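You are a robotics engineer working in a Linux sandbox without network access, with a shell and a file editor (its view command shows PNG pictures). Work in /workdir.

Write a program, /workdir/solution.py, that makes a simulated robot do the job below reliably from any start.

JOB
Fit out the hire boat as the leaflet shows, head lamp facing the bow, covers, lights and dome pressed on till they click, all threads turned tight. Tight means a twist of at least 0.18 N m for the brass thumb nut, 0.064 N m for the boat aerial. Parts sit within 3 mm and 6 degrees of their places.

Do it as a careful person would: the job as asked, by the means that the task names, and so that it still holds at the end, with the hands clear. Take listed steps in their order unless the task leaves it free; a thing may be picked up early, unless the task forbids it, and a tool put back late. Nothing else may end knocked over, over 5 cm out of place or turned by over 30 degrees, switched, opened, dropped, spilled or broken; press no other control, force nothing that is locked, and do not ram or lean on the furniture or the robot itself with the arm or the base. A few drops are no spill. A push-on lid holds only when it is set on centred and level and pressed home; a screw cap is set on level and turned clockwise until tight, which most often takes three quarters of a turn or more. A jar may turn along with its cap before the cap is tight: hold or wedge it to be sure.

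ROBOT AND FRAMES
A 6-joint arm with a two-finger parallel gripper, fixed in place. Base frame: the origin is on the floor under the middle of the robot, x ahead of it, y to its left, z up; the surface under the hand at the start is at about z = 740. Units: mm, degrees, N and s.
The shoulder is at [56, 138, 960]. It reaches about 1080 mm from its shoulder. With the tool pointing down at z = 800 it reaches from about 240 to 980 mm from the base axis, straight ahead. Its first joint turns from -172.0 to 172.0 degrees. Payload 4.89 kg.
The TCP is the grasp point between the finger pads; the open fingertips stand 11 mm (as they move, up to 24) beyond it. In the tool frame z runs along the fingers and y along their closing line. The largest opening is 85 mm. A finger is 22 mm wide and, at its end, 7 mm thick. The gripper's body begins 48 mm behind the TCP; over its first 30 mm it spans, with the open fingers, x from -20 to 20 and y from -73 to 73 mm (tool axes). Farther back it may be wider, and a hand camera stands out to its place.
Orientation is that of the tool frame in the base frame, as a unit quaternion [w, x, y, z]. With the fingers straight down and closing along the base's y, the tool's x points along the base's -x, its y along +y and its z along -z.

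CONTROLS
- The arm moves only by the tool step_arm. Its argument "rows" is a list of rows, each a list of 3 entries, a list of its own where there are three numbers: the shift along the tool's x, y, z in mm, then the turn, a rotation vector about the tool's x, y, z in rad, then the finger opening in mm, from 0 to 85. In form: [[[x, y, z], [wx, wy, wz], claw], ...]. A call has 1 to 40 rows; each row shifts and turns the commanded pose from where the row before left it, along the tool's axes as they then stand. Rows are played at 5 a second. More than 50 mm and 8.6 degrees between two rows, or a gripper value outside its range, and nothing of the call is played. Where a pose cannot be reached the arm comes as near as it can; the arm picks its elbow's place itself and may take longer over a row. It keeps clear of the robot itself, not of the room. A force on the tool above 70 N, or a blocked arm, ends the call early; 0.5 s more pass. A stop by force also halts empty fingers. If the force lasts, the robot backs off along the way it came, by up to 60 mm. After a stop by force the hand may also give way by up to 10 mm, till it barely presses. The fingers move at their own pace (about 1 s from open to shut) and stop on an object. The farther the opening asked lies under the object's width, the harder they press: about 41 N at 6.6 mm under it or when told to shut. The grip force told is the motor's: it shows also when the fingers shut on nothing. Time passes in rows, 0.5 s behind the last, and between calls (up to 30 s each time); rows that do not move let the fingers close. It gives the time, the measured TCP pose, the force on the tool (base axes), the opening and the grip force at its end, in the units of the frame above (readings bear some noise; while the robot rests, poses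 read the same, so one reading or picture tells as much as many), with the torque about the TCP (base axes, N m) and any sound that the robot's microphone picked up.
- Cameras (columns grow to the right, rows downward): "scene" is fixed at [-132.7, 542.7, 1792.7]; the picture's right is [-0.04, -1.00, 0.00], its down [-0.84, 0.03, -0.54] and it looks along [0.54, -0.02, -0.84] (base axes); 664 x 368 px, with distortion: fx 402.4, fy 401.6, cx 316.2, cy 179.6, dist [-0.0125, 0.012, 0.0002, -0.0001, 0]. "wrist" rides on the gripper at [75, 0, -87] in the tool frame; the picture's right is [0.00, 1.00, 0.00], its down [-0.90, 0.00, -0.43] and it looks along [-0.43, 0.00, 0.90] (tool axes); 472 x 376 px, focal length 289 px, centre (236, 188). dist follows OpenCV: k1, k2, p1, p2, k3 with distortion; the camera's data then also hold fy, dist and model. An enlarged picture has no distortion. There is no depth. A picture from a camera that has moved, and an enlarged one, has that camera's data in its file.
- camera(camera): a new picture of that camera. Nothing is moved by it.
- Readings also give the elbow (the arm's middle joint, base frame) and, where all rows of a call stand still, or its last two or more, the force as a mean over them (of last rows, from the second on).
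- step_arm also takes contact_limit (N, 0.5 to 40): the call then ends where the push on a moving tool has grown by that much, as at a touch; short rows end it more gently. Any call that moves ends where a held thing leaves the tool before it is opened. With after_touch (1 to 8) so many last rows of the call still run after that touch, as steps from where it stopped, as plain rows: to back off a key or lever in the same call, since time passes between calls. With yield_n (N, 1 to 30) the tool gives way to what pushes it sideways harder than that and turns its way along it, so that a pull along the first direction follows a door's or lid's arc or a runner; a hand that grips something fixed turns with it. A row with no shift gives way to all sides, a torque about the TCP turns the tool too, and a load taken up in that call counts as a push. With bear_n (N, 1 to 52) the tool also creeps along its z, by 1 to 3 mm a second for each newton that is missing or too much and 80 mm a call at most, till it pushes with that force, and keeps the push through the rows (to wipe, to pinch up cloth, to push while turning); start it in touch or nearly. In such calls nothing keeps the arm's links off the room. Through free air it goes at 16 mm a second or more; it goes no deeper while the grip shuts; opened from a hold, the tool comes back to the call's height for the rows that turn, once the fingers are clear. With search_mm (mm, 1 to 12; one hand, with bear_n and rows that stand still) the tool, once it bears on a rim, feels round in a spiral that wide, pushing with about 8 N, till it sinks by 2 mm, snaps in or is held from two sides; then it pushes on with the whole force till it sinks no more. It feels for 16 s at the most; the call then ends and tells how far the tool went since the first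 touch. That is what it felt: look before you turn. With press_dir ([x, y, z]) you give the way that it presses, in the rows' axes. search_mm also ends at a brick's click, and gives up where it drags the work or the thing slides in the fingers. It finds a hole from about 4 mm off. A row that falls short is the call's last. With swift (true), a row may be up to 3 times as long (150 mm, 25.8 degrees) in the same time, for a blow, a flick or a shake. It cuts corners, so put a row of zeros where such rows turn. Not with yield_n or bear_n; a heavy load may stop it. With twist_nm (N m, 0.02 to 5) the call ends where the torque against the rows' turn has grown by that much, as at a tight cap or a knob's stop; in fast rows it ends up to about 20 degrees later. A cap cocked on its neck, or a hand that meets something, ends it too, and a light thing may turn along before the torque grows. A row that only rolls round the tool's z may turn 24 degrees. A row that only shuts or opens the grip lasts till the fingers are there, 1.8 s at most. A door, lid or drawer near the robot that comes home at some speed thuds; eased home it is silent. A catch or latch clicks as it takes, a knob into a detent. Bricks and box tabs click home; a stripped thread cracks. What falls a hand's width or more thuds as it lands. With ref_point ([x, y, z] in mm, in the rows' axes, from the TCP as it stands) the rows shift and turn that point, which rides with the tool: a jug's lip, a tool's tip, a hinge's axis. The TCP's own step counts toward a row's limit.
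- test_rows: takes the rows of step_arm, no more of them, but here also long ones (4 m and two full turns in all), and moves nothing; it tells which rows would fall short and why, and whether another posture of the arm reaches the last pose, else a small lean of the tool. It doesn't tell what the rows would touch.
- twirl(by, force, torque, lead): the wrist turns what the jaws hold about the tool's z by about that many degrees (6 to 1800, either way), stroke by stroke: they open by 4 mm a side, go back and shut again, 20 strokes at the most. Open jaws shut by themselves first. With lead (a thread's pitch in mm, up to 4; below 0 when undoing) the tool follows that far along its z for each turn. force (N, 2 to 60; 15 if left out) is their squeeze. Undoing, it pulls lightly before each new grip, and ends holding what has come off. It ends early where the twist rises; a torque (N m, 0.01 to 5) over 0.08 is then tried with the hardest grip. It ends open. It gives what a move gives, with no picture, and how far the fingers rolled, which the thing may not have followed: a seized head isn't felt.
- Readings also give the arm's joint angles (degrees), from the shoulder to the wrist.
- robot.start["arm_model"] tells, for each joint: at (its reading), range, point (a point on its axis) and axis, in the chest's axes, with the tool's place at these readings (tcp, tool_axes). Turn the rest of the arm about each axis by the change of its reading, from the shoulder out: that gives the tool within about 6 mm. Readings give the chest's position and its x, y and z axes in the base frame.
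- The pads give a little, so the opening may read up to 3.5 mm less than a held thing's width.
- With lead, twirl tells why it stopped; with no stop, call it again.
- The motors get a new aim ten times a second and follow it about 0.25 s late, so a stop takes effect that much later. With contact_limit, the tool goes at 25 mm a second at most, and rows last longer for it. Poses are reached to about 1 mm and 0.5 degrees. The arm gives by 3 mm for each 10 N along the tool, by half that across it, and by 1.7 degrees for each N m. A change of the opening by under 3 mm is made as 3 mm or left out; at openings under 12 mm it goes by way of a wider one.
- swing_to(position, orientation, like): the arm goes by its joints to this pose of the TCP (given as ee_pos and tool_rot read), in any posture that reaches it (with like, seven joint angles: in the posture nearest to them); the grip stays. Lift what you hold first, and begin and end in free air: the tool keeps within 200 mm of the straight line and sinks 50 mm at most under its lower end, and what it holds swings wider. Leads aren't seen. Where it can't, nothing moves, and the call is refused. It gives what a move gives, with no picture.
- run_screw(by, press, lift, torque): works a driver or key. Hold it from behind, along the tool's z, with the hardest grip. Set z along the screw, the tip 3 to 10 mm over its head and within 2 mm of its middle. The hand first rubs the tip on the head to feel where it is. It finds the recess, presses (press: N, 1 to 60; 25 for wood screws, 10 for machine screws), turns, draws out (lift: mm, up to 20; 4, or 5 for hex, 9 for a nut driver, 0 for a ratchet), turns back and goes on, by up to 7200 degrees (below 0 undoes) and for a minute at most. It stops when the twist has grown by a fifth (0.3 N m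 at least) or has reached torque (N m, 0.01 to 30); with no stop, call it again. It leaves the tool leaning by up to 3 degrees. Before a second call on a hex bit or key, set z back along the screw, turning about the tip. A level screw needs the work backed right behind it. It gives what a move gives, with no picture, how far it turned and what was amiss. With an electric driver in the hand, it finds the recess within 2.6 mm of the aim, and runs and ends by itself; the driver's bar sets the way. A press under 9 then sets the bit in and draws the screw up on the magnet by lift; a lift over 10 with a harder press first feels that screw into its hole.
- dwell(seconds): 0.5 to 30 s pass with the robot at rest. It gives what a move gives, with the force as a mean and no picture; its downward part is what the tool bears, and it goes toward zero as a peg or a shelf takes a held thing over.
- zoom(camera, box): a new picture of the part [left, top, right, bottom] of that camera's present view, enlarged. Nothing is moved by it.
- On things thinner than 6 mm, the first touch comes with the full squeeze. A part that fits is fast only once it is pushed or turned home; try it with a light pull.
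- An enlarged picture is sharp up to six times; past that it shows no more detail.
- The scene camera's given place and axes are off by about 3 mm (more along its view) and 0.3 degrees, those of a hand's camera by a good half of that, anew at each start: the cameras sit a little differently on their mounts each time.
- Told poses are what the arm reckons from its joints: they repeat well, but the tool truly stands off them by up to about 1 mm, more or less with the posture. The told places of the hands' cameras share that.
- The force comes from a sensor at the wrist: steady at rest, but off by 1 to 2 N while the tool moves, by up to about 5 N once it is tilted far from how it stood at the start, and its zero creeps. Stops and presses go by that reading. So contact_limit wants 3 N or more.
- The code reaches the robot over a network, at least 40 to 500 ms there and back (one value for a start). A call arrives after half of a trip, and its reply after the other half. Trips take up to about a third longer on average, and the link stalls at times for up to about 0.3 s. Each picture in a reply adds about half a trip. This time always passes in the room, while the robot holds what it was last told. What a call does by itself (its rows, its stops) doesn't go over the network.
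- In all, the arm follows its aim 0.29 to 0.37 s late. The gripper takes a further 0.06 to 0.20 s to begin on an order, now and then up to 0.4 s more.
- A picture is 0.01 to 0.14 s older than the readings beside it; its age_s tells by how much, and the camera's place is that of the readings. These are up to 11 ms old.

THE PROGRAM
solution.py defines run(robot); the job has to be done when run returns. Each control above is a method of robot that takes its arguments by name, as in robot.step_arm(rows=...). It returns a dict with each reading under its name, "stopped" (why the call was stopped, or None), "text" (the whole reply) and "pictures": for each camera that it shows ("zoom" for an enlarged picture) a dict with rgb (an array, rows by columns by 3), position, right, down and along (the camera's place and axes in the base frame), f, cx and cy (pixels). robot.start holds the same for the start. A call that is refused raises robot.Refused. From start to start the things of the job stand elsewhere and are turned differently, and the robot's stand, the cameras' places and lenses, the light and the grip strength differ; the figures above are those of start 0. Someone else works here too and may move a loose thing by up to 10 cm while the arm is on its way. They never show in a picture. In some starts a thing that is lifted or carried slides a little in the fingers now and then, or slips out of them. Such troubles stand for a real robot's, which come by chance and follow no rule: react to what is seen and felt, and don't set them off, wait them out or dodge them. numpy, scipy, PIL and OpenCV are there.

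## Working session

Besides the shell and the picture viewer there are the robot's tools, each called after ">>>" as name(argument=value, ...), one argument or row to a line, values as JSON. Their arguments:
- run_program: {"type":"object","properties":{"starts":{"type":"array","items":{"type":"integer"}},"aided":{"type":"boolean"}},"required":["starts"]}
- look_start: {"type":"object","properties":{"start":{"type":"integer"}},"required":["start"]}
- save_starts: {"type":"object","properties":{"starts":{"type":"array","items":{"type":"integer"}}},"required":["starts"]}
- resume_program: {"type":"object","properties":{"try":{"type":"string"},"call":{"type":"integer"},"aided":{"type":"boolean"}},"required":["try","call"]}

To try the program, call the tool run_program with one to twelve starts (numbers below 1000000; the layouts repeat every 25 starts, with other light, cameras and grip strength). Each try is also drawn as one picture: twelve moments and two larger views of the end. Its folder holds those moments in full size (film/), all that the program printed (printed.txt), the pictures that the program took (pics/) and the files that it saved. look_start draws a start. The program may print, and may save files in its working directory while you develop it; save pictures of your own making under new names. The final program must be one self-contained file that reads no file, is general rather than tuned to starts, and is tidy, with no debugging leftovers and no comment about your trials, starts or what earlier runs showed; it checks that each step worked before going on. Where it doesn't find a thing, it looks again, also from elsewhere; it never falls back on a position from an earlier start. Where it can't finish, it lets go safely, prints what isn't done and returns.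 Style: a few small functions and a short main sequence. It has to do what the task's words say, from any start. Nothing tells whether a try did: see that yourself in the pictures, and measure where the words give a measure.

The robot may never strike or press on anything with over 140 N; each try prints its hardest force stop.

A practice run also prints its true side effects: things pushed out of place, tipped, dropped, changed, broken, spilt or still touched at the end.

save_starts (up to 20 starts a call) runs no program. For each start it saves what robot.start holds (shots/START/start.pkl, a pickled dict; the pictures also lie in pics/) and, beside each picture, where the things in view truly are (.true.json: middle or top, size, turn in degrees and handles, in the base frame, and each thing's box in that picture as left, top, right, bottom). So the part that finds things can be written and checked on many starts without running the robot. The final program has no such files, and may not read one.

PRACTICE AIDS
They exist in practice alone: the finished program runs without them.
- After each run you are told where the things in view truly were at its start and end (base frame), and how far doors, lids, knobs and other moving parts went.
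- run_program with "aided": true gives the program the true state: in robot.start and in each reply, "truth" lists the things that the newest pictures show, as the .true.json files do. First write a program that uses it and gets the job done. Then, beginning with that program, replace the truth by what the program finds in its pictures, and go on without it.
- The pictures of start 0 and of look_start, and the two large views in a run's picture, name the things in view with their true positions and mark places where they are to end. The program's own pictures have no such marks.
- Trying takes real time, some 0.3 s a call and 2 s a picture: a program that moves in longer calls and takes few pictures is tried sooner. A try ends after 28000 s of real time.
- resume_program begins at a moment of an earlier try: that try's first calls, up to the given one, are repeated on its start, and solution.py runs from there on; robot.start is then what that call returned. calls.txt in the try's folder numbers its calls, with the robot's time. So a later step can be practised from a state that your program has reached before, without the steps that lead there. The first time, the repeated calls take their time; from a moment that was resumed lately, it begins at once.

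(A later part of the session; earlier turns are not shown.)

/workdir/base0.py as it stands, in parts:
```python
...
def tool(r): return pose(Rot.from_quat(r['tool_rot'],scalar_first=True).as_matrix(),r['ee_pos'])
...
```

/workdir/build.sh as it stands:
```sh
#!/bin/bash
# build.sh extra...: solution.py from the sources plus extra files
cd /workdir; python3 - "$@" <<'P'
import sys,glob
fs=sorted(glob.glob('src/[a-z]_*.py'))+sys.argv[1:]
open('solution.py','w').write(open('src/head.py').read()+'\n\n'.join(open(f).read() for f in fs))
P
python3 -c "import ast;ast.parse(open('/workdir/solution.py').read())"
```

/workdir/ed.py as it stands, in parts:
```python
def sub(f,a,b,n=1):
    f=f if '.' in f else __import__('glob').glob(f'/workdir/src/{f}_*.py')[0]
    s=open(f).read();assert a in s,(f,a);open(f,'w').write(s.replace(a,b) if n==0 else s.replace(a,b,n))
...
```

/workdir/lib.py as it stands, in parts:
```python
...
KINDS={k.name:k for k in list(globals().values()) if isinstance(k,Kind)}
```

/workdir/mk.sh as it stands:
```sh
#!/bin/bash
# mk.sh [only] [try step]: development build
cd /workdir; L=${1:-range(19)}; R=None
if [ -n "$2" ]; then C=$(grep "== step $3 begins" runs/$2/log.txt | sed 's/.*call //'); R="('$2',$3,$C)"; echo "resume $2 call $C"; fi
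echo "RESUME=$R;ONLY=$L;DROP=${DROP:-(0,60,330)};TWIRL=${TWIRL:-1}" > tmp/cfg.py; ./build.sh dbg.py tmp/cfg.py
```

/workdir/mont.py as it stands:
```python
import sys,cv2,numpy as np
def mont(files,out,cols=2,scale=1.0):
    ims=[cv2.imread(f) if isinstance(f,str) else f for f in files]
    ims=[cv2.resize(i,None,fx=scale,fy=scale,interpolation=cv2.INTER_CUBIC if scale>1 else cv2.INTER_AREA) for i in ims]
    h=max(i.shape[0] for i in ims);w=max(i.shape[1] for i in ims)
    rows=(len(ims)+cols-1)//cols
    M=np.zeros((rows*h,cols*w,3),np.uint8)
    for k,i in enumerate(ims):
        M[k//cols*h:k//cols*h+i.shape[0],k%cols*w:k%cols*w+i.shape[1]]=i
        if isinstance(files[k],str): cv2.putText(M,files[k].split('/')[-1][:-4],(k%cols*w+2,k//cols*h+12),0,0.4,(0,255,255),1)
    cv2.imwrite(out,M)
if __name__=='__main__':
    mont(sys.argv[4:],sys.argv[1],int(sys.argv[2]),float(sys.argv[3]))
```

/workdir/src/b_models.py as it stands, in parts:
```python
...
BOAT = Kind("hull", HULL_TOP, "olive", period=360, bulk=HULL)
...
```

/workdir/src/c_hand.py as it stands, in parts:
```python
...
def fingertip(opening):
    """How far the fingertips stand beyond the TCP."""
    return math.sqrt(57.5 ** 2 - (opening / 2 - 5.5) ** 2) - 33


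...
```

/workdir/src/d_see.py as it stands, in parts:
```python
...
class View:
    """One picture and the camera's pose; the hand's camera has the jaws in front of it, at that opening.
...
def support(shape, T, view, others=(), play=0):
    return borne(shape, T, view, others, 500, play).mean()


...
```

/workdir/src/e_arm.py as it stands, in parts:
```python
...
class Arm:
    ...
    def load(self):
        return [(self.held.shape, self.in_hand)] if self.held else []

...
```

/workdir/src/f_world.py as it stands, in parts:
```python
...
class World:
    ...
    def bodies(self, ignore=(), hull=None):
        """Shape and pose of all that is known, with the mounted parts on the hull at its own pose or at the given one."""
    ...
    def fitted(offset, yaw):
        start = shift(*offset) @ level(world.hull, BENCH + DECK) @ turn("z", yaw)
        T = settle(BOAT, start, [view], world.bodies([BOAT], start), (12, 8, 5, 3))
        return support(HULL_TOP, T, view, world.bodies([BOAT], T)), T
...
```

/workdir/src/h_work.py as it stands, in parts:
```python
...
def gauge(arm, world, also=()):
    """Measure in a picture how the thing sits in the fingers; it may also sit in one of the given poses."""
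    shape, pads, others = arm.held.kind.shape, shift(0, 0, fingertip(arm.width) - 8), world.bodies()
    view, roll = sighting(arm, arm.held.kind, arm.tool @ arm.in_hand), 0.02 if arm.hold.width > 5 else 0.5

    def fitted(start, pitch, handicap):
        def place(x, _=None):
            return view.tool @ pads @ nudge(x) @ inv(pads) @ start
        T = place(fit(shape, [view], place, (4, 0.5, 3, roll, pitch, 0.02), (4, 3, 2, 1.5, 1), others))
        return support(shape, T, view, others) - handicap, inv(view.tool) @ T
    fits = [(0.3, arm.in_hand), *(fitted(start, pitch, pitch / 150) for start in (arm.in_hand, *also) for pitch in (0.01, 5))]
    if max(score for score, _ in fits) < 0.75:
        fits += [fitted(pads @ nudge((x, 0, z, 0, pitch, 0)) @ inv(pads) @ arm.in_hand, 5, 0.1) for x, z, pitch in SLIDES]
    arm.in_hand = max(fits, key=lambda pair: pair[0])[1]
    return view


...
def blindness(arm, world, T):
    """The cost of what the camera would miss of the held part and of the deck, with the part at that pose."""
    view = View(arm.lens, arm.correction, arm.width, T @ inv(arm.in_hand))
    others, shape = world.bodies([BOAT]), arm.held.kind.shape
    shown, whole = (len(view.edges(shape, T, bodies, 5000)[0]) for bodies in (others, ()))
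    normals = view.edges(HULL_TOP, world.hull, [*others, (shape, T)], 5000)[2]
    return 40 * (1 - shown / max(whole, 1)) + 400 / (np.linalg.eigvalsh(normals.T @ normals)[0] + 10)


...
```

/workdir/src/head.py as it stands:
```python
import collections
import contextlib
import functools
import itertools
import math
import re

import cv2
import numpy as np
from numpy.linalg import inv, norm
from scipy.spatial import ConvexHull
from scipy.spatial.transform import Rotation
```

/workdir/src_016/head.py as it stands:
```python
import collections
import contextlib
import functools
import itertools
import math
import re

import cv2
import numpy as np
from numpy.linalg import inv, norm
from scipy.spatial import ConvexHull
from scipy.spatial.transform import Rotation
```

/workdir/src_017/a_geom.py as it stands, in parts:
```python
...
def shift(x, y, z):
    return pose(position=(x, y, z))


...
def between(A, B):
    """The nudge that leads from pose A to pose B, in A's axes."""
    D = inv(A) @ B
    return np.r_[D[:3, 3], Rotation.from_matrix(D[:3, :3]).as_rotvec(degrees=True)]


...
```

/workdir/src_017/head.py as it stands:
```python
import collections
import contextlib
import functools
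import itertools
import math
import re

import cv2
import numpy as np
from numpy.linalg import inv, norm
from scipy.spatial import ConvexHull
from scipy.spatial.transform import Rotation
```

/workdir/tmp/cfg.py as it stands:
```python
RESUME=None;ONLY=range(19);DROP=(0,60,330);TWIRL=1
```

```bash
cd /workdir && cat src/f_world.py src/g_plan.py
```

```text
# ---------------------------------------------------------------- finding things

STAND = Shape([lathe(60, 0, (120, 700), (120, 1000), sides=12)], spacing=12)
WALL = Shape([box(0, 30, 1600, 60, 0, 700)], spacing=30)


class Thing:
    """A part: loose at a pose (None while that isn't known), or mounted at a seat in the hull's frame.

    It is vouched for when a close look found it just where a glance had missed it.
    """

    def __init__(self, kind):
        self.kind, self.shape = kind, kind.bulk
        self.pose = self.seat = self.last_seen = None
        self.vouched, self.failed_grips = False, []

    def lose(self):
        if self.pose is not None:
            self.pose, self.last_seen = None, moved(self.pose, self.shape.middle)


class World:
    """Where everything on the bench is believed to be."""

    def __init__(self):
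        self.hull = self.card = self.area = None
        self.things, self.ground, self.vain_searches = [Thing(step.kind) for step in STEPS], [], 0

    def loose(self):
        return [thing for thing in self.things if thing.pose is not None]

    def missing(self):
        return [thing for thing in self.things if thing.pose is None and thing.seat is None]

    def has_room(self, kind, T):
        return all(gap(kind.shape, T, *body) > -4 for body in self.bodies([BOAT, CARD]))

    def bodies(self, ignore=(), hull=None):
        """Shape and pose of all that is known, with the mounted parts on the hull at its own pose or at the given one."""
        bodies, hull = [(STAND, np.eye(4))], self.hull if hull is None else hull
        if hull is not None and BOAT not in ignore:
            bodies.append((HULL, hull))
        if self.card is not None and CARD not in ignore:
            behind = moved(inv(self.area) @ self.card, (0, 215, 0))[1]
            bodies += [(LEAFLET, self.card), (WALL, self.area @ shift(0, behind, 0))]
        return bodies + [(thing.shape, thing.pose if thing.seat is None else hull @ thing.seat) for thing in self.things
                         if thing not in ignore and (thing.pose is not None or thing.seat is not None)]


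def level(T, z):
    return shift(*T[:2, 3], z) @ turn("z", heading(T[:, 0]))


def best_match(kind, views, area, size, others, least):
    """The pose of a large thing that one of the pictures shows clearly, or None."""
    matches = [match(kind, T, [view], others) for view in views
               for T in guesses(kind, np.eye(4), view, area, size, uncovered(view, area[2, 3] + 1, others), 4)]
    return max([(least, None), *matches], key=lambda match: match[0])[1]


def overviews(arm):
    """Pictures of the whole bench: from the scene camera, then from both with the arm swung about at its height."""
    start = arm.joints
    for swing in (0, -30, 30, -60, 60):
        arm.follow([arm_frames(q)[2] for q in joint_path([arm.joints, start + (swing, 0, 0, 0, 0, 0)])])
        yield [arm.look(), View(arm.robot.camera(camera="scene")["pictures"]["scene"])]


def find_boat(arm, world):
    """Find the hull and the leaflet; the bench's frame has x along the hull and y away from the robot."""
    for views in overviews(arm):
        if world.hull is None:
            world.hull = best_match(BOAT, views[::-1], shift(0, 0, BENCH + DECK), (2200, 2200), (), 0.45)
        if world.hull is not None:
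            world.area = level(world.hull, BENCH) @ turn("z", 180 * (world.hull[:2, 1] @ world.hull[:2, 3] < 0))
            world.card = best_match(CARD, views, world.area, (1400, 900), world.bodies(), 0.33)
        if world.card is not None:
            return
    raise Trouble("the hull or the leaflet can't be seen")


def calibrate(arm, world):
    """Learn how the hand's camera sits, from the hull seen under three rolls of the wrist."""
    above = shift(*world.hull[:3, 3] + (0, 0, 185)) @ turn("z", heading(world.hull[:, 3])) @ DOWN
    q, views = joints_for(above), []
    if q is None:
        raise Trouble("the hull is out of reach")
    for q[5] in (-120, 0, 120):
        travel(arm, world, arm_frames(q)[2])
        views.append(arm.look())
    hull = settle(BOAT, world.hull, views, (), (25, 15, 10))
    x = fit(HULL_TOP, views, lambda x, view: view.camera @ inv(nudge(x[6:])) @ inv(view.camera) @ hull @ nudge(x[:6]),
            (10, 10, 0.7, 0.2, 0.2, 3, 2, 2, 3, 0.3, 0.3, 0.3), (8, 5, 3, 2))
    world.hull, arm.correction = hull @ nudge(x[:6]), nudge(x[6:])


def candidates(world, views, things, fallen):
    """Kinds and poses of what may be the things in the pictures, the likeliest first."""
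    others, matches = world.bodies(), []
    planes = [(world.area, (1440, 800))] + [(level(world.hull, BENCH + DECK), (450, 210))] * fallen
    for view, (area, size) in itertools.product(views, planes if things else ()):
        free = uncovered(view, area[2, 3] + 2, others)
        for kind, count in collections.Counter(thing.kind for thing in things).items():
            for rest in kind.landings() if fallen else [kind.resting(kind.rest)]:
                for T in guesses(kind, rest, view, area, size, free, count + 2):
                    score, T = match(kind, T, [view], others)
                    if score > 0.22:
                        matches.append((*(match(kind, T, views, others) if len(views) > 1 else (score, T)), kind))
    return [(kind, T) for _, T, kind in sorted(matches, key=lambda match: -match[0])]


def spot(world, views):
    """Give poses to those of the missing things that the pictures show at rest as they were laid out."""
    missing = world.missing()
    for kind, T in candidates(world, views, missing, False):
        thing = next((thing for thing in world.missing() if thing.kind is kind), None)
        if thing and world.has_room(kind, T) and likeness(kind, T, views, world.bodies())[0] > 0.33:
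            thing.pose = T
            world.ground.append(moved(T, kind.shape.corners)[:, :2])
    if 0 < len(world.missing()) < len(missing):
        spot(world, views)


def review(world, view):
    """Give up the poses of the things that the picture should show and doesn't."""
    for thing in world.loose():
        score, share = likeness(thing.kind, thing.pose, [view], world.bodies([thing]))
        if share > 0.6 and score < 0.17 and not thing.vouched:
            thing.lose()


def look_at(arm, world, target, distance, lean=0, side=None, size=None):
    """A picture of that place, or none where the camera can't get to see it."""
    try:
        go_look(arm, world, target, distance, lean, side)
    except Trouble:
        return []
    return [arm.look(target, size) if size else arm.look()]


def survey(arm, world):
    places = ((0, 190), (400, 130), (400, -130), (0, -190), (-400, -130), (-400, 130))
    views = [view for u, v in places for view in look_at(arm, world, moved(world.area, (u, v, 10)), 480)]
    world.card = settle(CARD, world.card, views, world.bodies([CARD]), (25, 15, 8, 4))
    spot(world, views)


def check_hull(arm, world):
    """Look at the whole hull from above, since it slides when it is pushed."""
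    def fitted(offset, yaw):
        start = shift(*offset) @ level(world.hull, BENCH + DECK) @ turn("z", yaw)
        T = settle(BOAT, start, [view], world.bodies([BOAT], start), (12, 8, 5, 3))
        return support(HULL_TOP, T, view, world.bodies([BOAT], T)), T
    for view in look_at(arm, world, world.hull[:3, 3], 420):
        for radii, yaws, least in (((0, 14), (0,), 0.65), (range(0, 120, 17), (-8, 0, 8), 0.5)):
            offsets = np.vstack([ring(0, 0, radius, 0, 1 + radius // 3) for radius in radii])
            score, T = max(itertools.starmap(fitted, itertools.product(offsets, yaws)), key=lambda match: match[0])
            if score > least:
                world.hull = T
                break


def examine(arm, world, thing, guess):
    """Tell from close pictures all round whether and how a missing thing lies at about that pose."""
    kind, radius, middle = thing.kind, thing.shape.radius, moved(guess, thing.shape.middle)
    views = [view for side in (0, 90, 180, 270)
             for view in look_at(arm, world, middle, max(260, 2.4 * radius), 44, side, 1.2 * radius + 25)]
    T = lie_of(kind, views, shift(*middle[:2], bottom(kind.shape, guess)), world.bodies())
    if T is not None and world.has_room(kind, T) and likeness(kind, T, views, world.bodies())[0] > 0.3:
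        thing.vouched = thing.last_seen is not None and norm(moved(T, thing.shape.middle) - thing.last_seen) < 4
        thing.pose = T
        world.ground.append(moved(T, thing.shape.middle)[:2])


def search(arm, world, kinds):
    """Look for things that have just gone missing and for those of the kinds: near at first, then everywhere."""
    def wanted():
        return [thing for thing in world.missing() if thing.last_seen is not None or thing.kind in kinds]
    places = [(thing.last_seen, distance, lean) for distance, lean in ((400, 0), (320, 30))
              for thing in wanted() if thing.last_seen is not None]
    slope = (24, 135 * world.vain_searches) if world.vain_searches else ()
    places += [(moved(world.area, (u, v, 10)), 400, *slope) for v, sign in ((-190, 1), (190, -1), (0, 1))
               for u in np.linspace(-520, 520, 5) * sign]
    examined = collections.defaultdict(list)
    for view in (view for place in places if wanted() for view in look_at(arm, world, *place)):
        review(world, view)
        for kind, T in candidates(world, [view], wanted(), True):
            thing, middle = next((thing for thing in wanted() if thing.kind is kind), None), moved(T, kind.shape.middle)
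            if thing and world.has_room(kind, T) and all(norm(middle - other) > 15 for other in examined[kind]):
                examined[kind].append(middle)
                examine(arm, world, thing, T)
    world.vain_searches += bool(wanted())
    for thing in world.missing():
        thing.last_seen = None
# ---------------------------------------------------------------- choosing grips

STAND_OFF = 100
MOST_LEAN = 62

# tool is the hand's pose in the thing's frame once the pads lie flat on it, entry its pose before they close.
Grip = collections.namedtuple("Grip", "cost tool entry width skew")


def lean(tool):
    return math.degrees(math.acos(np.clip(-tool[2, 2], -1, 1)))


def slant(tool):
    """The cost of holding the hand at that lean."""
    return lean(tool) / 3 + lean(tool) ** 2 / 100


def workable(kind, T, grip):
    """Whether, with the thing resting at T, the fingers come from above, close along a fairly level line and clear the ground."""
    tool = T @ grip.tool
    return lean(tool) < MOST_LEAN and abs(tool[2, 1]) < 0.5 and bottom(hand(round(grip.width)), tool) > bottom(kind.shape, T) + 0.8


@functools.lru_cache(None)
def all_grips(kind):
    """Lists of grips that differ only in where on the pads the hold comes to lie."""
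    found = []
    for rank, (frame, width) in enumerate(kind.holds):
        for flip, tilt, depth in itertools.product((0, 180), range(-180, 180, 15), (13, 10, 7, 4, 0)):
            centred = turn("z", flip) @ frame @ turn("y", tilt) @ DOWN @ shift(0, 0, depth - fingertip(width))
            tools = {offset: centred @ shift(offset, 0, 0) for offset in (0, -7, 7)}
            found.append([Grip(13 - depth + abs(offset) + 2 * rank, tool, tool, width, 0) for offset, tool in tools.items()])
    return found


def grips(kind, *rests):
    """The ways to hold such a thing that work in each of those resting poses."""
    firsts = (next((grip for grip in alike if all(workable(kind, T, grip) for T in rests)), None) for alike in all_grips(kind))
    return list(filter(None, firsts))


def forward_grips(kind, T):
    """Rotations that bring a thing resting at T nearer to upright, each with the grips that serve for it."""
    if T[2, 2] > 0.9:
        return [(np.eye(4), [grip for grip in grips(kind, T) if lean(grip.tool) < (1 if kind in (NUT, AERIAL) else 16)])]
    sides = [TOPPLED[0] @ turn("z", bearing) for bearing in range(0, 360, 90 if kind.period else 180)]
    rests = map(kind.resting, [np.eye(4)] if T[2, 2] > -0.9 else filter(kind.steady, sides))
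    return [(rest, grips(kind, T, rest)) for rest in sorted(rests, key=lambda rest: moved(rest, kind.shape.middle)[2])]


def entries(kind, T, choices, most_skew=0):
    """The grips from all sides of a round thing, or with the hand so far off square that the thing has to give way."""
    if not kind.period and abs(T[2, 2]) > 0.9:
        return [grip._replace(entry=turn("z", spin) @ grip.tool) for grip in choices for spin in range(0, 180, 15)]
    return [grip._replace(cost=grip.cost + abs(skew) / 2, skew=skew, entry=inv(T) @ about(pads, turn("z", skew)) @ T @ grip.tool)
            for grip in choices for pads in [moved(T @ grip.tool, (0, 0, fingertip(grip.width) - 6))]
            for skew in range(-most_skew, most_skew + 1, 15)]


def span(kind, grip):
    """The opening at which the pads first touch the thing."""
    if grip.width < 5 or not grip.skew:
        return grip.width + 0.4 * abs(grip.skew)
    points = moved(inv(grip.entry), np.r_[kind.shape.sparse, kind.skin])
    return 2 * abs(within(points, (-13, -60, -60), (13, 60, fingertip(grip.width) + 2))[:, 1]).max(initial=grip.width / 2)


def crowding(world, tools, opening, load=(), ignore=()):
    """A cost that grows as the robot comes near things at these tool poses, endless where it can't be there."""
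    nearest = FAR
    for tool in tools:
        q = joints_for(tool)
        nearest = -FAR if q is None else min(nearest, clearance(world, q, opening, load, ignore))
        if nearest < 1.5:
            return math.inf
    return max(0, 5 - nearest) ** 2 + max(0, 10 - nearest) / 5


def cheapest(options, extra):
    """Of (cost, option) pairs the one that costs least with its extra cost added."""
    best = math.inf, None
    for cost, option in sorted(options, key=lambda pair: pair[0]):
        if cost + 2 >= best[0]:
            break
        cost += extra(option)
        if cost < best[0]:
            best = cost, option
    return best


def backed(tool, *distances):
    return [tool @ shift(0, 0, -distance) for distance in distances]


def lifted(tool, *heights):
    return [shift(0, 0, height) @ tool for height in heights]


def released(width):
    return min(85, max(width + 8, 14))


def placing(world, thing, in_hand, width, targets, hover):
    """The cost and the best of the (cost, pose) targets for setting down a thing that is held so."""
    def extra(target):
        tool = target @ inv(in_hand)
        cost = crowding(world, backed(tool, 0, 20, 50, 80), released(width), ignore=[thing])
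        if cost < math.inf:
            cost = max(cost, crowding(world, [tool], width, ignore=[thing]),
                       crowding(world, lifted(tool, hover), width, [(thing.shape, in_hand)], [thing]))
        return cost
    options = []
    for cost, target in targets:
        q = joints_for(target @ inv(in_hand)) if lean(target @ inv(in_hand)) < MOST_LEAN else None
        if q is not None:
            options.append((cost + slant(target @ inv(in_hand)) / 2 + abs(q[5]) / 60, target))
    return cheapest(options, extra)


def opening_for(world, thing, grip):
    """The cost and the opening with which the hand can come in for that grip."""
    tool = thing.pose @ grip.entry
    closed = crowding(world, lifted(tool, 0, 20), grip.width, ignore=[thing])
    options = [(cost, min(85, max(14, span(thing.kind, grip) + play)))
               for cost, play in ((0, 20), (2, 12), (4, 7)) if closed < math.inf]
    return cheapest(options, lambda opening: max(closed, crowding(world, backed(tool, 0, 20, 50, STAND_OFF), opening)))


def choose_grip(arm, world, thing, choices, targets, hover):
    """The best of the grips by which the thing can be taken and set down at one of the targets, or None."""
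    options, placings = [], {}
    for grip in choices:
        q = joints_for(thing.pose @ grip.entry)
        if q is not None:
            failures = sum(abs(grip.entry - entry)[:3, :3].max() < 0.2 for entry in thing.failed_grips)
            options.append((grip.cost + slant(thing.pose @ grip.entry) + abs(q[5] - arm.joints[5]) / 50 + 6 * failures, grip))

    def extra(grip):
        key = grip.tool.tobytes()
        cost = opening_for(world, thing, grip)[0] if placings.get(key, 0) < math.inf else math.inf
        if cost < math.inf and key not in placings:
            placings[key] = placing(world, thing, inv(grip.tool), grip.width, targets, hover)[0]
        return cost + placings.get(key, 0)
    return cheapest(options, extra)[1]


def seats(world, step):
    """The poses in which the step's part may be mounted."""
    return [(0, world.hull @ shift(*step.seat) @ turn("z", yaw)) for yaw in range(0, 360, step.kind.period or 15)]


def handiness(world, thing, rest):
    """A test of whether the thing, resting so at some pose, has room and can be taken by a grip that leads on."""
    useful = [grip for _, choices in forward_grips(thing.kind, rest) for grip in choices
              if rest[2, 2] < 0.9 or lean(grip.tool) < 5 and grip.width == thing.kind.holds[0][1]
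              if gap(hand(round(released(grip.width))), grip.tool, thing.shape, np.eye(4)) > 1.5]
    distinct = {(grip.tool[:3, :3].round(2) + 0).tobytes(): grip for grip in sorted(useful, key=lambda grip: -grip.cost)}
    samples = entries(thing.kind, rest, distinct.values())
    samples = samples[::len(samples) // 24 + 1]

    def handy(T):
        return min(gap(thing.shape, T, *body) for body in world.bodies([thing])) > 14 and any(
            crowding(world, backed(T @ grip.entry, 4, 40, STAND_OFF), min(85, grip.width + 24), ignore=[thing]) < 2 for grip in samples)
    return handy


def on_bench(world, places):
    """Those of the places that lie among the places where things are known to have stood."""
    outlines = [moved(T, shape.corners)[:, :2] for shape, T in ((HULL, world.hull), (LEAFLET, world.card))]
    ground = ConvexHull(np.vstack([*outlines, *world.ground])).equations
    return places[(places[:, :2] @ ground[:, :2].T + ground[:, 2]).max(1) < -5]


def stretch(place):
    """The cost of a place that lies far out in the arm's reach."""
    return max(0, norm(place[:2] - (60, 0)) - 680) / 10


def parking(world, thing, near, rotation):
    """Handy (cost, pose) targets on the bench near that point."""
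    def remoteness(place):
        return norm(place[:2] - near[:2]) / 30 + stretch(place)
    rest, targets = thing.kind.resting(pose(rotation[:3, :3])), []
    handy, round_ = handiness(world, thing, rest), thing.kind.period == 0 and abs(rest[2, 2]) > 0.9
    grid = np.array([(x, y, 0) for x in range(-680, 681, 40) for y in range(-680, 681, 40)])
    for place in sorted(on_bench(world, np.r_[near[:2], BENCH] + grid), key=remoteness):
        if len(targets) < 60 and min(shape.distance(moved(inv(T), [place + (0, 0, 30)])) for shape, T in world.bodies([thing])) >= FAR:
            poses = [shift(*place) @ turn("z", yaw) @ rest for yaw in range(0, 360, 30)]
            targets += [(remoteness(place), T) for T in (poses * bool(handy(poses[0])) if round_ else filter(handy, poses))]
    return targets


def dragging(world, thing):
    """The closed hand's pose on the thing's top and the shift that draws it to where it has more room, or None."""
    def room(way):
        return min(gap(thing.shape, shift(*way) @ thing.pose, *body) for body in world.bodies([thing]))

    def best_tool(way):
        return cheapest(tools, lambda tool: crowding(world, backed(shift(*way) @ tool, 0, 55), 0, ignore=[thing]))

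    def extra(way):
        if any(room(way * share) < min(room(0 * way), 3) - 1.5 for share in np.linspace(0.1, 1, 10)):
            return math.inf
        return FAR - room(way) + 30 * (not handy(shift(*way) @ thing.pose)) + best_tool(way)[0]
    handy, middle, skin = handiness(world, thing, thing.pose), moved(thing.pose, thing.shape.middle), moved(thing.pose, thing.kind.skin)
    crest = skin[skin[:, 2] > skin[norm(skin[:, :2] - middle[:2], axis=1) < 25, 2].max() - 1]
    top = crest[np.argsort(norm(crest - middle, axis=1))[:8]].mean(0)
    tools = [shift(*top) @ turn("z", bearing) @ turn("y", tilt) @ DOWN @ shift(11 * np.sign(tilt), 0, -fingertip(0))
             for bearing in range(0, 360, 15) for tilt in range(-45, 61, 15)]
    tools = [(slant(tool) + crowding(world, backed(tool, 0, 30, STAND_OFF), 0, ignore=[thing]), tool) for tool in tools]
    places = np.vstack([ring(*middle[:2], length, middle[2], 18) for length in (20, 35, 50, 75, 110)])
    way = cheapest([(norm(place - middle) / 10 + 2 * stretch(place), place - middle) for place in on_bench(world, places)], extra)[1]
    return None if way is None else (best_tool(way)[1], way)


def plan(arm, world, step):
    """A part for the step, a grip (None if there is none), and the rotation to park it with (None to mount it)."""
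    kind, things = step.kind, [thing for thing in world.loose() if thing.kind is step.kind]
    if not things:
        raise Trouble("it can't be found")
    moves = [(thing, entries(kind, thing.pose, choices), None if thing.pose[2, 2] > 0.9 else rotation)
             for thing in sorted(things, key=lambda thing: -round(thing.pose[2, 2]))
             for rotation, choices in forward_grips(kind, thing.pose)]
    moves += [(thing, entries(kind, thing.pose, grips(kind, thing.pose), 90 if kind.shape.radius < 25 else 30), thing.pose)
              for thing in things]
    for thing, choices, rotation in moves:
        if bottom(thing.shape, thing.pose) < BENCH + 20 and gap(thing.shape, thing.pose, HULL, world.hull) < -1.5:
            continue
        if rotation is None:
            grip = choose_grip(arm, world, thing, choices, seats(world, step), step.entry + 25)
        else:
            grip = choices and choose_grip(arm, world, thing, choices, parking(world, thing, thing.pose[:3, 3], rotation), 30)
        if grip:
            return thing, grip, rotation
    return things[0], None, None
```

```bash
cd /workdir && cat dbg.py ed.py lg.sh sm.sh sq.py; cat lib.py
```

```text
# development only: logging, overlays, checkpoints
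import pickle,time,traceback,os
np.set_printoptions(precision=1,suppress=True,linewidth=200)
LOG=open('log.txt','w',buffering=1);N=[0];T0=time.time();CUR={}
def log(*a): print(f'[{N[0]}]',*a,file=LOG)
STD=('clock','ee_pos','tool_rot','contact_force','torque:','gripper_','joint','elbow','chest')
class Spy:
    def __init__(s,r): s.r=r;s.start=r.start;s.Refused=r.Refused
    def __getattr__(s,n):
        def f(**k):
            N[0]+=1;rep=getattr(s.r,n)(**k);CUR['clock']=rep.get('clock') or CUR.get('clock')
            if rep.get('truth') is not None and n in('camera','zoom'): CUR['truth']=rep['truth']
            if n in('camera','zoom'): return rep
            CUR['w']=(CUR.get('w',[])+[rep['gripper_width']])[-3:]
            o={a:b for a,b in k.items() if a!='rows'};ex=[l for l in rep['text'].split('\n') if not l.startswith(STD+('mean force','stops so far')) and l.strip()]
            if 'press_dir' in o: del o['press_dir']
            if (o and n!='dwell' and (rep['stopped'] or list(o)!=['contact_limit'] or CUR.get('tool') is not None)) or ex or rep['stopped']:
                z=f"dz={rep['ee_pos'][2]-CUR['tool'][2,3]:.1f}" if CUR.get('tool') is not None else ''
                log('   ',n,o,z,'F',rep['contact_force'],'M',rep['torque'],'w',rep['gripper_width'],'|',rep['stopped'] and rep['stopped'].replace('the force on the tool changed by as much as was asked; the commanded pose now lies on the row','CONTACT@').split('@')[0],'|',' / '.join(l for l in ex if not (rep['stopped'] and rep['stopped'] in l))[:400])
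            return rep
        return f
def overlay(name,v,items):
    im=np.ascontiguousarray(v.rgb[...,::-1]).astype(np.uint8)
    for sh,T,oth in items:
        for a in v.edges(sh,T,oth,700)[1].round().astype(int): im[a[1],a[0]]=(255,255,0)
    os.makedirs('ov',exist_ok=True);cv2.imwrite(f'ov/{N[0]:04d}_{name}.png',im)
def keep(name,v,*a):
    os.makedirs('dat',exist_ok=True);p=dict(rgb=v.rgb.astype(np.uint8),position=v.told[:3,3],right=v.told[:3,0],down=v.told[:3,1],along=v.told[:3,2],f=v.focal,cx=v.centre[0]+.5,cy=v.centre[1]+.5)
    pickle.dump((p,inv(v.told)@v.camera,*a),open(f'dat/{N[0]:04d}_{name}.pkl','wb'))
def wrapf(name,after=None,before=None):
    f=globals()[name]
    def g(*a,**k):
        b=before(*a,**k) if before else None
        try: r=f(*a,**k)
        except Trouble as e:
            if name!='do_step' and not hasattr(e,'x'): e.x=1;log(' !!',name,e,'w',CUR.get('w'))
            raise
        if after: after(r,b,*a,**k)
        return r
    globals()[name]=g
_look=Arm.look
def look(s,*a,**k): CUR['view']=_look(s,*a,**k);return CUR['view']
Arm.look=look
def a_gauge(r,b,arm,world,*also):
    v=CUR['view'];k=arm.held.kind;P=shift(0,0,fingertip(arm.width)-8);d=between(P,arm.in_hand@inv(b)@P);su=support(k.shape,v.tool@arm.in_hand,v)
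    if also or abs(d).max()>.8 or su<.6: log('  gauge'+'*'*len(also),d,f'sup {su:.2f} w {arm.width}')
    overlay('hand',v,[(k.shape,v.tool@arm.in_hand,())]);keep('hand',v,k.name,b,arm.in_hand,arm.width,bool(also))
wrapf('gauge',a_gauge,lambda arm,*a:arm.in_hand)
def a_lamp(r,b,arm,world): log('  lamp flipped' if abs(between(b,arm.in_hand)).max()>90 else '  lamp kept',round(support(Shape(LENSES),CUR['view'].tool@arm.in_hand,CUR['view']),2))
wrapf('face_lamp',a_lamp,lambda arm,w:arm.in_hand)
def cls(T): return 'up' if T[2,2]>.9 else 'top' if T[2,2]<-.9 else ('x' if abs(T[2,0])>.7 else 'y')
NAMES={'hopper':'bait hopper','power pack':'boat power pack','green light':'green side','red light':'red side'}
def truly(t,c):
    tr=[x for x in CUR.get('truth') or [] if NAMES.get(t.kind.name,t.kind.name) in x['name']]
    if not tr: return ''
    x=min(tr,key=lambda x:norm(c-x['centre']));return f"true d{norm(c-x['centre']):.0f} tilt{x['tilt']}"
def pk(v): return (dict(rgb=v.rgb.astype(np.uint8),position=v.told[:3,3],right=v.told[:3,0],down=v.told[:3,1],along=v.told[:3,2],f=v.focal,cx=v.centre[0]+.5,cy=v.centre[1]+.5),inv(v.told)@v.camera)
_lie=lie_of
def lie_of(kind,views,area,others):
    T=_lie(kind,views,area,others);CUR['lie']=(len(views),-1 if T is None else likeness(kind,T,views,others)[0])
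    os.makedirs('dat',exist_ok=True);pickle.dump((kind.name,[pk(v) for v in views],area,T),open(f'dat/{N[0]:04d}_lie.pkl','wb'));return T
def a_exam(r,b,arm,world,t,guess):
    g=moved(guess,t.shape.middle)
    if t.pose is None: log('  examine',t.kind.name,'NOT THERE',g,'n%d like %.2f'%CUR['lie'],truly(t,g))
    else: c=moved(t.pose,t.shape.middle);log('  examine',t.kind.name,cls(t.pose),f'off {norm(c-g):.0f}','n%d like %.2f'%CUR['lie'],truly(t,c),'vouched'*bool(t.vouched))
wrapf('examine',a_exam)
wrapf('drag',lambda r,b,arm,world,t:log('  dragged'))
wrapf('seated',lambda r,b,*a:None if r and N[0]-b<3 else log('  seated?',r,N[0]-b),lambda *a:N[0])
def a_search(r,b,arm,world,k):
    if N[0]>b: log('  searched',N[0]-b,'calls; missing',[t.kind.name for t in world.missing()])
wrapf('search',a_search,lambda *a:N[0])
def a_rel(r,b,arm,world,*a):
    v=CUR['view'];o=world.bodies([BOAT])+[(s,v.tool@T) for s,T in arm.load()]
    d=between(b,world.hull);su=support(HULL_TOP,world.hull,v,o)
    if abs(d).max()>.6 or su<.65: log('  hull',d,f'sup {su:.2f}')
    keep('hull',v,world.hull);overlay('hull',v,[(HULL_TOP,world.hull,o)])
wrapf('relocate',a_rel,lambda arm,world,*a:world.hull)
def a_conf(r,b,arm,world,t):
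    v=CUR['view'];(abs(between(b,t.pose)).max()>3) and log('  confirm',between(b,t.pose),f'like {likeness(t.kind,t.pose,[v],world.bodies([t]))[0]:.2f}');overlay('see',v,[(t.kind.shape,t.pose,())]);keep('see',v,t.kind.name,t.pose)
wrapf('confirm',a_conf,lambda arm,world,t:t.pose)
def a_plan(r,b,arm,world,step):
    t,g,rot=r;CUR['tool']=None;log(f'{t.kind.name} {cls(t.pose)} at',t.pose[:3,3].round(),'drag' if g is None else ('mount' if rot is None else 'haul' if rot is t.pose else 'right')+f' tilt {lean(g.tool):.0f} w {g.width} cost {g.cost} skew {g.skew}',f'clock {CUR.get("clock")} real {time.time()-T0:.0f}')
    os.makedirs('ck',exist_ok=True);pickle.dump((arm.correction,arm.opening,world.hull,world.card,world.area,world.ground,[(t.pose,t.seat,t.last_seen) for t in world.things]),open(f'ck/p{N[0]}.pkl','wb'))
    if g is not None and CUR.pop('arm_drop',0): CUR['drop']=RNG.uniform(*DROP[1:])
wrapf('plan',a_plan)
def a_chk(r,b,arm,world):
    v=CUR['view'];d=between(b[0],world.hull);su=support(HULL_TOP,world.hull,v,world.bodies([BOAT]))
    if N[0]==b[1] or abs(d).max()>3 or su<.68: log('  overview',d[[0,1,5]],f'sup {su:.2f}',N[0]-b[1]);keep('over',v,world.hull)
wrapf('check_hull',a_chk,lambda arm,world:(world.hull,N[0]))
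wrapf('lower',None,lambda arm,tool,*a:CUR.update(tool=tool))
wrapf('survey',lambda r,b,arm,world:log('survey missing',[t.kind.name for t in world.missing()]))
wrapf('pick');wrapf('park')
def save(arm,world,step):
    os.makedirs('ck',exist_ok=True);i=STEPS.index(step)
    pickle.dump((arm.correction,arm.opening,world.hull,world.card,world.area,world.ground,[(t.pose,t.seat,t.last_seen) for t in world.things]),open(f'ck/{i}.pkl','wb'));log('== step',i,'begins after call',N[0]);CUR['drop']=None;CUR['arm_drop']=RNG.random()<DROP[0];CUR['lost']=0;CUR['t0']=time.time()
wrapf('do_step',None,save)
import random
RNG=random.Random()
_follow=Arm.follow
def follow(s,poses,pace=48,**o):
    if not s.held: CUR['carried']=0
    if s.held and CUR.get('drop') and not o:
        rows=[];last=s.tool;k=None
        for t in poses:
            d=between(last,t);c=max(1,math.ceil(max(norm(d[:3])/pace,norm(d[3:])/8.4)))
            for j in range(c):
                st=between(nudge(d*j/c),nudge(d*(j+1)/c));CUR['carried']+=norm(st[:3])
                if k is None and CUR['carried']>CUR['drop']: k=len(rows)
                rows.append([st[:3].tolist(),np.radians(st[3:]).tolist(),0. if k is None else min(85.,s.width+30)])
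            last=t
        if k is not None and k<37:
            log('  FORCED DROP after',round(CUR['drop']));CUR['drop']=None
            r=s.robot.step_arm(rows=rows[:k+3]);s.opening=rows[k][2];r['stopped']='the held thing left the tool';s.note(r)
    return _follow(s,poses,pace,**o)
Arm.follow=follow
_run=run
def run(robot):
    robot=Spy(robot);RNG.seed(int(np.asarray(robot.start['pictures']['wrist']['rgb']).sum()))
    try:
        if RESUME:
            N[0]=RESUME[2]
            arm,world=Arm(robot),World()
            arm.correction,arm.opening,world.hull,world.card,world.area,world.ground,P=pickle.load(open(f'/workdir/runs/{RESUME[0]}/ck/{RESUME[1]}.pkl','rb'))
            for t,p in zip(world.things,P): t.pose,t.seat,t.last_seen=p
            for step in STEPS[RESUME[1]:]: do_step(arm,world,step)
        else:
            del STEPS_END[:]
            _run(robot)
    except Exception: log(''.join(l for l in traceback.format_exc().splitlines(True) if '^^' not in l and 'in g' not in l and 'r=f(' not in l)[-700:]);print('EXC')
    log('end clock',CUR.get('clock'),'real',time.time()-T0)
STEPS_END=[]
class Skip(Exception): pass
_plan=plan
def plan(*a):
    if time.time()-CUR['t0']>1000: raise Skip('too long')
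    try: return _plan(*a)
    except Trouble:
        CUR['lost']+=1
        if DROP[0] and CUR['lost']>0: raise Skip('not found')
        raise
_do=do_step
def do_step(arm,world,step):
    i=STEPS.index(step)
    if i in ONLY and not (i in NEEDS and NEEDS[i] in CUR.setdefault('failed',[])):
        try: return _do(arm,world,step)
        except (Trouble,Skip) as e:
            if arm.held or not DROP[0] and not isinstance(e,Skip): raise
            log('GAVE UP',e)
            for t in world.missing():
                if t.kind is step.kind and sum(u.seat is not None for u in world.things)<=i: t.seat=shift(0,0,-2000);break
    CUR.setdefault('failed',[]).append(i)
NEEDS={6:4,7:5,9:8,10:9,11:9,18:8}
_tighten=tighten
def tighten(arm,twist):
    if TWIRL: return _tighten(arm,twist)
    let_go(arm);withdraw(arm)
def sub(f,a,b,n=1):
    f=f if '.' in f else __import__('glob').glob(f'/workdir/src/{f}_*.py')[0]
    s=open(f).read();assert a in s,(f,a);open(f,'w').write(s.replace(a,b) if n==0 else s.replace(a,b,n))
def cut(f,a,b,new):
    f=f if '.' in f else __import__('glob').glob(f'/workdir/src/{f}_*.py')[0]
    s=open(f).read();i=s.index(a);j=len(s) if b is None else s.index(b,i+1);open(f,'w').write(s[:i]+new+s[j:])
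#!/bin/bash
# lg.sh run from to: compact log between calls
awk -v a=$2 -v b=$3 '{n=substr($1,2,length($1)-2)+0; if(n>=a&&n<=b)print}' runs/$1/log.txt | grep -v "== step" | sed -e "s/step_arm //; s/'//g; s/; the commanded pose is now the measured one//; s/| None |/|/; s/stopped in row/row/; s/ M \[[^]]*\]//; s/  */ /g; s/contact_limit/cl/; s/the tool went since the first touch/went/; s/it sank and bears again, or is held from two sides/SANK/;s/the twist at the wrist rose to the torque asked for/TWIST/; s/, force: 20//; s/, lead: 0.8//" | cut -c1-170
#!/bin/bash
# sm.sh run [from to]: only the unusual lines of a log
./lg.sh $1 ${2:-0} ${3:-99999} | grep -v -e "gauge\* .*sup 0.[789]" -e "{cl: [35]}.*CONTACT" -e "bear_n: \(1\|16\|24\|32\)}" -e " up at .* mount " -e " hull \[.*sup 0.[789]" -e "searched [0-9][0-9]\? calls; missing \[\]" -e "} w .*| heard: thud$" -e "dragged" -e "bear_n: 6}" | sed -e 's/ clock.*//; s/ F \[[^]]*\]//; s/it slipped out of the fingers/SLIP/' | cut -c1-130
import sys,re
last=None;n=0
seen={}
for l in sys.stdin:
    l=l.rstrip().replace('examine','ex').replace(' vouched','').replace('something isnt where it was seen','MOVED').replace('FORCED DROP after','DROP').replace(' skew 0','')
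    l=re.sub(r' w \[.*','',l)
    key=re.sub(r'[-\d.]+','',l);key=re.sub(r'true.*','',key).strip();key=re.sub(r' +','',key)
    seen[key]=seen.get(key,0)+1
    if seen[key]<=3 or 'DROP' in l or 'gauge' in l: print(l)
print('repeats:',{k:v for k,v in seen.items() if v>3 and 'DROP' not in k and 'gauge' not in k})
# offline access to the sources
import os;os.environ["OMP_NUM_THREADS"]=os.environ["OPENBLAS_NUM_THREADS"]="1"
import glob,pickle,json,time,sys
for _f in ['/workdir/src/head.py']+sorted(glob.glob('/workdir/src/[a-z]_*.py')): exec(compile(open(_f).read(),_f,'exec'))
from mont import mont
np.set_printoptions(precision=2,suppress=True,linewidth=170)
def survey(s): return pickle.load(open(glob.glob(f'/workdir/runs/00[78]_start{s}/views.pkl')[0],'rb'))
def start(s): return pickle.load(open(f'/workdir/shots/{s}/start.pkl','rb'))
def truth(s): return json.load(open(f'/workdir/shots/{s}/pics/000_scene.true.json'))['things']
def loadpic(f):
    d=json.load(open(f[:-4]+'.json'));d={k:(np.array(v) if isinstance(v,list) else v) for k,v in d.items()}
    d['rgb']=cv2.imread(f)[...,::-1].copy();return d
def bgr(v,sc=1): return cv2.resize(np.ascontiguousarray(v.rgb[...,::-1]).astype(np.uint8),None,fx=sc,fy=sc,interpolation=cv2.INTER_CUBIC)
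def draw(im,v,shape,T,sc=1,col=(255,255,0),others=()):
    u=v.edges(shape,T,others,2000)[1]
    for a in ((u+.5)*sc-.5).round().astype(int):
        if 0<=a[0]<im.shape[1] and 0<=a[1]<im.shape[0]: im[a[1],a[0]]=col
    return im
def world_of(s,upto=0):
    w=World();w.hull,w.card,w.area,P=pickle.load(open(f'/workdir/tmp/det{s}.pkl','rb'))
    for i,(t,T) in enumerate(zip(w.things,P)):
        if T is not None: w.ground.append(moved(T,t.shape.corners)[:,:2])
        if i<upto: t.seat=shift(*STEPS[i].seat)
        else: t.pose=T
    return w
def why(w,tool,opening,ignore=()):
    q=joints_for(tool)
    if q is None: return 'reach'
    f,wr,tool=arm_frames(q);names={id(k.bulk):k.name for k in globals().values() if isinstance(k,Kind)};names.update({id(HULL):'hull',id(LEAFLET):'leaflet',id(WALL):'wall',id(STAND):'stand'})
    B=[(f'hand{i}',Shape([so.corners],spacing=5),tool) for i,so in enumerate(hand(round(opening)).solids)]+[('wrist',WRIST,wr),('fore',FOREARM,f)]
    r=[(moved(T,sh.corners)[:,2].min()-BENCH,n,'bench') for n,sh,T in B]+[(gap(sh,T,*b),n,names[id(b[0])]) for n,sh,T in B for b in w.bodies(ignore)]
    return ' '.join(f'{n}-{m}:{d:.1f}' for d,n,m in sorted(r)[:3])
def ck(run,i):
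    w=World();corr,op,w.hull,w.card,w.area,w.ground,P=pickle.load(open(f'/workdir/runs/{run}/ck/{i}.pkl','rb'))[:7]
    for t,p in zip(w.things,P): t.pose,t.seat,t.last_seen=p
    return w,corr
def dat(run,n):
    d=pickle.load(open(glob.glob(f'/workdir/runs/{run}/dat/{n:04d}_*.pkl')[0],'rb'));return (View(d[0],d[1]),*d[2:])
def drops(pat='014_*'):
    for f in sorted(glob.glob(f'/workdir/runs/{pat}/drop/*.pkl')):
        d=pickle.load(open(f,'rb'));d['id']=f.split('/')[-3].split('start')[1]+'/'+f[-8:-4];yield d
def views_of(d,k): return [View(p,c,round(d['width'])) for p,c in d[k]]
def crop(v,c,r,n=200):
    u=v.project(c);k=r*v.focal/norm(c-v.eye);s=n/2/k
    return cv2.warpAffine(bgr(v),np.array([[s,0,n/2-s*u[0]],[0,s,n/2-s*u[1]]]),(n,n),flags=cv2.INTER_CUBIC)
KINDS={k.name:k for k in list(globals().values()) if isinstance(k,Kind)}
```

```bash
cd /workdir && python3 - <<'P'
from ed import *
sub('h','''    others, shape = world.bodies([BOAT]), arm.held.kind.shape
    shown''','''    view.margin, others, shape = 4, world.bodies([BOAT]), arm.held.kind.shape
    shown''')
sub('h','''    fits = [(0.3, arm.in_hand), *(fitted(start, pitch, pitch / 150) for start in (arm.in_hand, *also) for pitch in (0.01, 5))]
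''','''    fits = [(max(0.3, support(shape, view.tool @ arm.in_hand, view, others) - 0.06), arm.in_hand)]
    fits += [fitted(start, pitch, pitch / 150) for start in (arm.in_hand, *also) for pitch in (0.01, 5)]
''')
P
cat w8.py; cat p1.py; cat w6.py
```

```text
from lib import *
R=[]
for f in sorted(glob.glob(f'runs/{sys.argv[1]}/dat/*_hand.pkl')):
    p,c,name,b,a,width,star=pickle.load(open(f,'rb'));v=View(p,c,width);k=KINDS[name]
    P=shift(0,0,fingertip(width)-8);d=between(P,a@inv(b)@P)
    if norm(d[:3])>1.5 or abs(d[3:]).max()>2.5:
        s0,s1=(support(k.shape,v.tool@X,v) for X in (b,a))
        if s1<s0+.12 and name!='hopper': print(f.split('/')[1][-2:],f[-13:-9],name,d,'%.2f -> %.2f'%(s0,s1))
from lib import *
class A: joints=np.zeros(6)
for s in map(int,sys.argv[1:]):
    w=world_of(s);out=[]
    for st in STEPS:
        for n in range(5):
            t0=time.time()
            try: t,g,rot=plan(A,w,st)
            except Trouble as e:
                out.append(f'{st.kind.name} NONE {time.time()-t0:.0f}s');t=next((t for t in w.loose() if t.kind is st.kind),None);break
            if g is None: e=dragging(w,t);out.append(f'{t.kind.name} drag {e and e[1]}');t.pose=shift(*e[1])@t.pose;continue
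            c,o=opening_for(w,t,g)
            if rot is not None or lean(g.tool)>1 or c>3 or time.time()-t0>3: out.append(f'{t.kind.name[-6:]}{"" if rot is None else " H" if rot is t.pose else " U"} t{lean(g.tool):.0f} sk{norm(between(g.tool,g.entry)[3:]):.0f} o{o-g.width:.0f}/{c:.0f} {time.time()-t0:.0f}s')
            if rot is None: break
            T=placing(w,t,inv(g.tool),g.width,parking(w,t,t.pose[:3,3],rot),30)[1];out[-1]+=f' d{norm(T[:2,3]-t.pose[:2,3]):.0f}';t.pose=T
        if t: t.pose=None;t.seat=shift(*st.seat)
    print(s,'|'.join(out),flush=True)
from lib import *
import multiprocessing as mp
def job(a):
    r,n,line=a
    name,vs,area,T=pickle.load(open(f'runs/{r}/dat/{n:04d}_lie.pkl','rb'));k=KINDS[name]
    if T is None: return None
    p=max([int(f[1:-4]) for f in os.listdir(f'runs/{r}/ck') if f[0]=='p' and int(f[1:-4])<n] or [0])
    w,c=ck(r,f'p{p}' if p else 0)
    m=area[:3,3];o=[(s,B) for s,B in w.bodies() if s is not k.bulk and norm((moved(B,s.middle)-m)[:2])>25 or s is HULL or B[2,3]>800]
    views=[View(p,cc,50) for p,cc in vs];t0=time.time()
    P=propped(k,T,views,o)
    return r,n,name,[likeness(k,X,views,o)[0] for X in (T,P)],[evidence(k,X,views,o) for X in (T,P)],math.degrees(math.acos(min(1,T[2,:3]@P[2,:3]))),math.degrees(math.acos(P[2,2])),moved(P,k.shape.middle)[2]-moved(T,k.shape.middle)[2],line,time.time()-t0
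jobs=[]
for r in sorted(glob.glob('runs/'+sys.argv[1])):
    seen=collections.Counter()
    for l in open(r+'/log.txt'):
        if 'examine' in l and '_lie' in ''.join(os.listdir(r+'/dat')):
            key=re.sub(r'[-\d.]+','',l).replace(' ','');seen[key]+=1;like=float(re.search(r'like (\S+)',l)[1])
            if seen[key]<=(4 if 'NOT' in l else 1) and like<.7: jobs.append((r[5:],int(l[1:l.index(']')]),l.strip()))
print(len(jobs))
R=[x for x in mp.Pool(2).map(job,jobs) if x];pickle.dump(R,open('tmp/w6.pkl','wb'))
for r,n,name,l,e,a,tilt,dz,line,t in R:
    if l[1]-l[0]>.05 or a>7 and l[1]>.2: print(r[-2:],n,name,np.round(l,2),np.round(e),'by %.0f tilt %.0f dz %.0f'%(a,tilt,dz),'|',re.sub(r'.*like \S+','',line),'NOT'*('NOT' in line))
print(np.mean([x[-1] for x in R]))
```

```bash
cd /workdir && cat > y1.py <<'P'
from lib import *
R=[]
for f in sorted(glob.glob(f'runs/{sys.argv[1]}/dat/*_hand.pkl')):
    p,c,name,b,a,width,star=pickle.load(open(f,'rb'));v=View(p,c,width);k=KINDS[name]
    P=shift(0,0,fingertip(width)-8);d=between(P,a@inv(b)@P)
    s0,s1=(support(k.shape,v.tool@X,v) for X in (b,a))
    R.append(s1-s0)
    if s1<s0-.025: print(f.split('/')[1][-2:],f[-13:-9],name,d,'%.2f -> %.2f'%(s0,s1))
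print(len(R),np.percentile(R,[1,5,25,50,75]))
P
python3 y1.py '017_*' | tail -40; (python3 p1.py 0 3 5 & python3 p1.py 1 7 9; wait)
```

```text
50 0400 aerial [-0.43 -0.05  1.82  0.    0.    0.  ] 0.86 -> 0.83
50 0743 dome [-2.86 -0.4   2.49 -0.    8.16 -0.  ] 0.97 -> 0.91
51 1045 dome [-1.85  0.1   4.33 -0.    0.    0.  ] 0.98 -> 0.80
53 0300 motor cover [ 0.41 -0.07 -0.5  -0.    0.   -0.  ] 0.75 -> 0.72
56 0932 hopper [ 0.03 -0.02 -0.18 -0.48 -0.   -0.  ] 0.35 -> 0.31
56 1391 dome [ 0.22 -0.35 -0.69 -0.   -0.   -0.  ] 0.92 -> 0.89
58 0153 radio receiver [ 0.07  0.01  0.12 -0.   -0.    0.  ] 0.84 -> 0.80
872 [-0.02 -0.01 -0.    0.    0.03]
0  cover t0 sk75 o20/3 1s| cover t0 sk60 o20/3 1s|cowl t0 sk0 o12/3 0s|hopper t3 sk0 o20/0 0s|hopper t3 sk0 o20/0 0s| light H t90 sk0 o20/0 3s d202| light U t60 sk0 o20/1 0s d0| light H t105 sk0 o20/0 2s d242| light U t60 sk0 o20/1 0s d0|dome H t30 sk0 o20/1 5s d330
1 ceiver H t30 sk0 o20/0 2s d342| cover t0 sk60 o20/3 1s| cover t0 sk75 o20/3 1s|cowl drag [-22.5  -26.81   0.  ]|hopper t3 sk0 o20/0 0s|hopper t3 sk0 o20/0 0s| light H t90 sk0 o12/3 3s d156| light U t60 sk0 o20/1 0s d40| light H t90 sk0 o20/1 6s d312| light U t60 sk0 o20/1 0s d0
7  motor t15 sk60 o20/0 0s| cover t0 sk75 o20/3 1s| cover t0 sk75 o20/3 1s|handle t0 sk0 o20/4 0s|hopper t3 sk0 o20/0 0s|hopper t3 sk0 o20/0 0s| light U t60 sk0 o20/1 0s d40| light U t60 sk0 o20/1 0s d57
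3 r pack H t45 sk0 o15/0 1s d482|ceiver t15 sk0 o20/0 1s| cover t0 sk45 o20/3 1s| cover t0 sk90 o20/3 1s|hopper t3 sk0 o20/0 0s|hopper H t30 sk0 o20/0 3s d312|hopper t3 sk0 o20/0 0s|d lamp t15 sk0 o20/1 1s| light U t60 sk0 o20/1 0s d57| light H t90 sk45 o36/1 4s d14| light U t60 sk0 o20/1 0s d40
9 r pack t0 sk0 o7/7 2s|r pack H t30 sk0 o15/0 2s d322| motor t15 sk45 o20/0 5s| cover t0 sk60 o20/3 1s| cover t0 sk75 o20/3 1s|cowl drag [-12.86 -15.32   0.  ]|hopper t3 sk0 o20/1 1s|hopper t3 sk0 o20/0 0s| light U t60 sk0 o20/1 0s d160| light U t60 sk0 o20/1 0s d0
5 r pack t15 sk0 o20/0 0s|ceiver H t0 sk0 o12/5 2s d200| cover t0 sk45 o20/3 1s| cover t0 sk0 o20/3 1s|cowl drag [-30.31 -17.5    0.  ]|mb nut H t15 sk45 o20/1 20s d312|hopper t3 sk0 o20/0 0s|hopper t3 sk0 o20/0 0s| light H t120 sk45 o35/1 4s d344| light U t60 sk0 o20/1 0s d0| light H t90 sk0 o20/0 2s d265| light U t60 sk0 o20/1 0s d0|dome t15 sk0 o20/0 9s
```

```bash
cd /workdir && python3 - <<'P'
from ed import *
sub('h','view, others) - 0.06), arm.in_hand)]','view, others) - 0.05), arm.in_hand)]')
P
rm -rf src_018; cp -r src src_018; ./mk.sh; df -h /workdir | tail -1; du -sh runs
```

```text
/dev/vda        252G  9.0G   73G  11% /
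7.3G	runs
```

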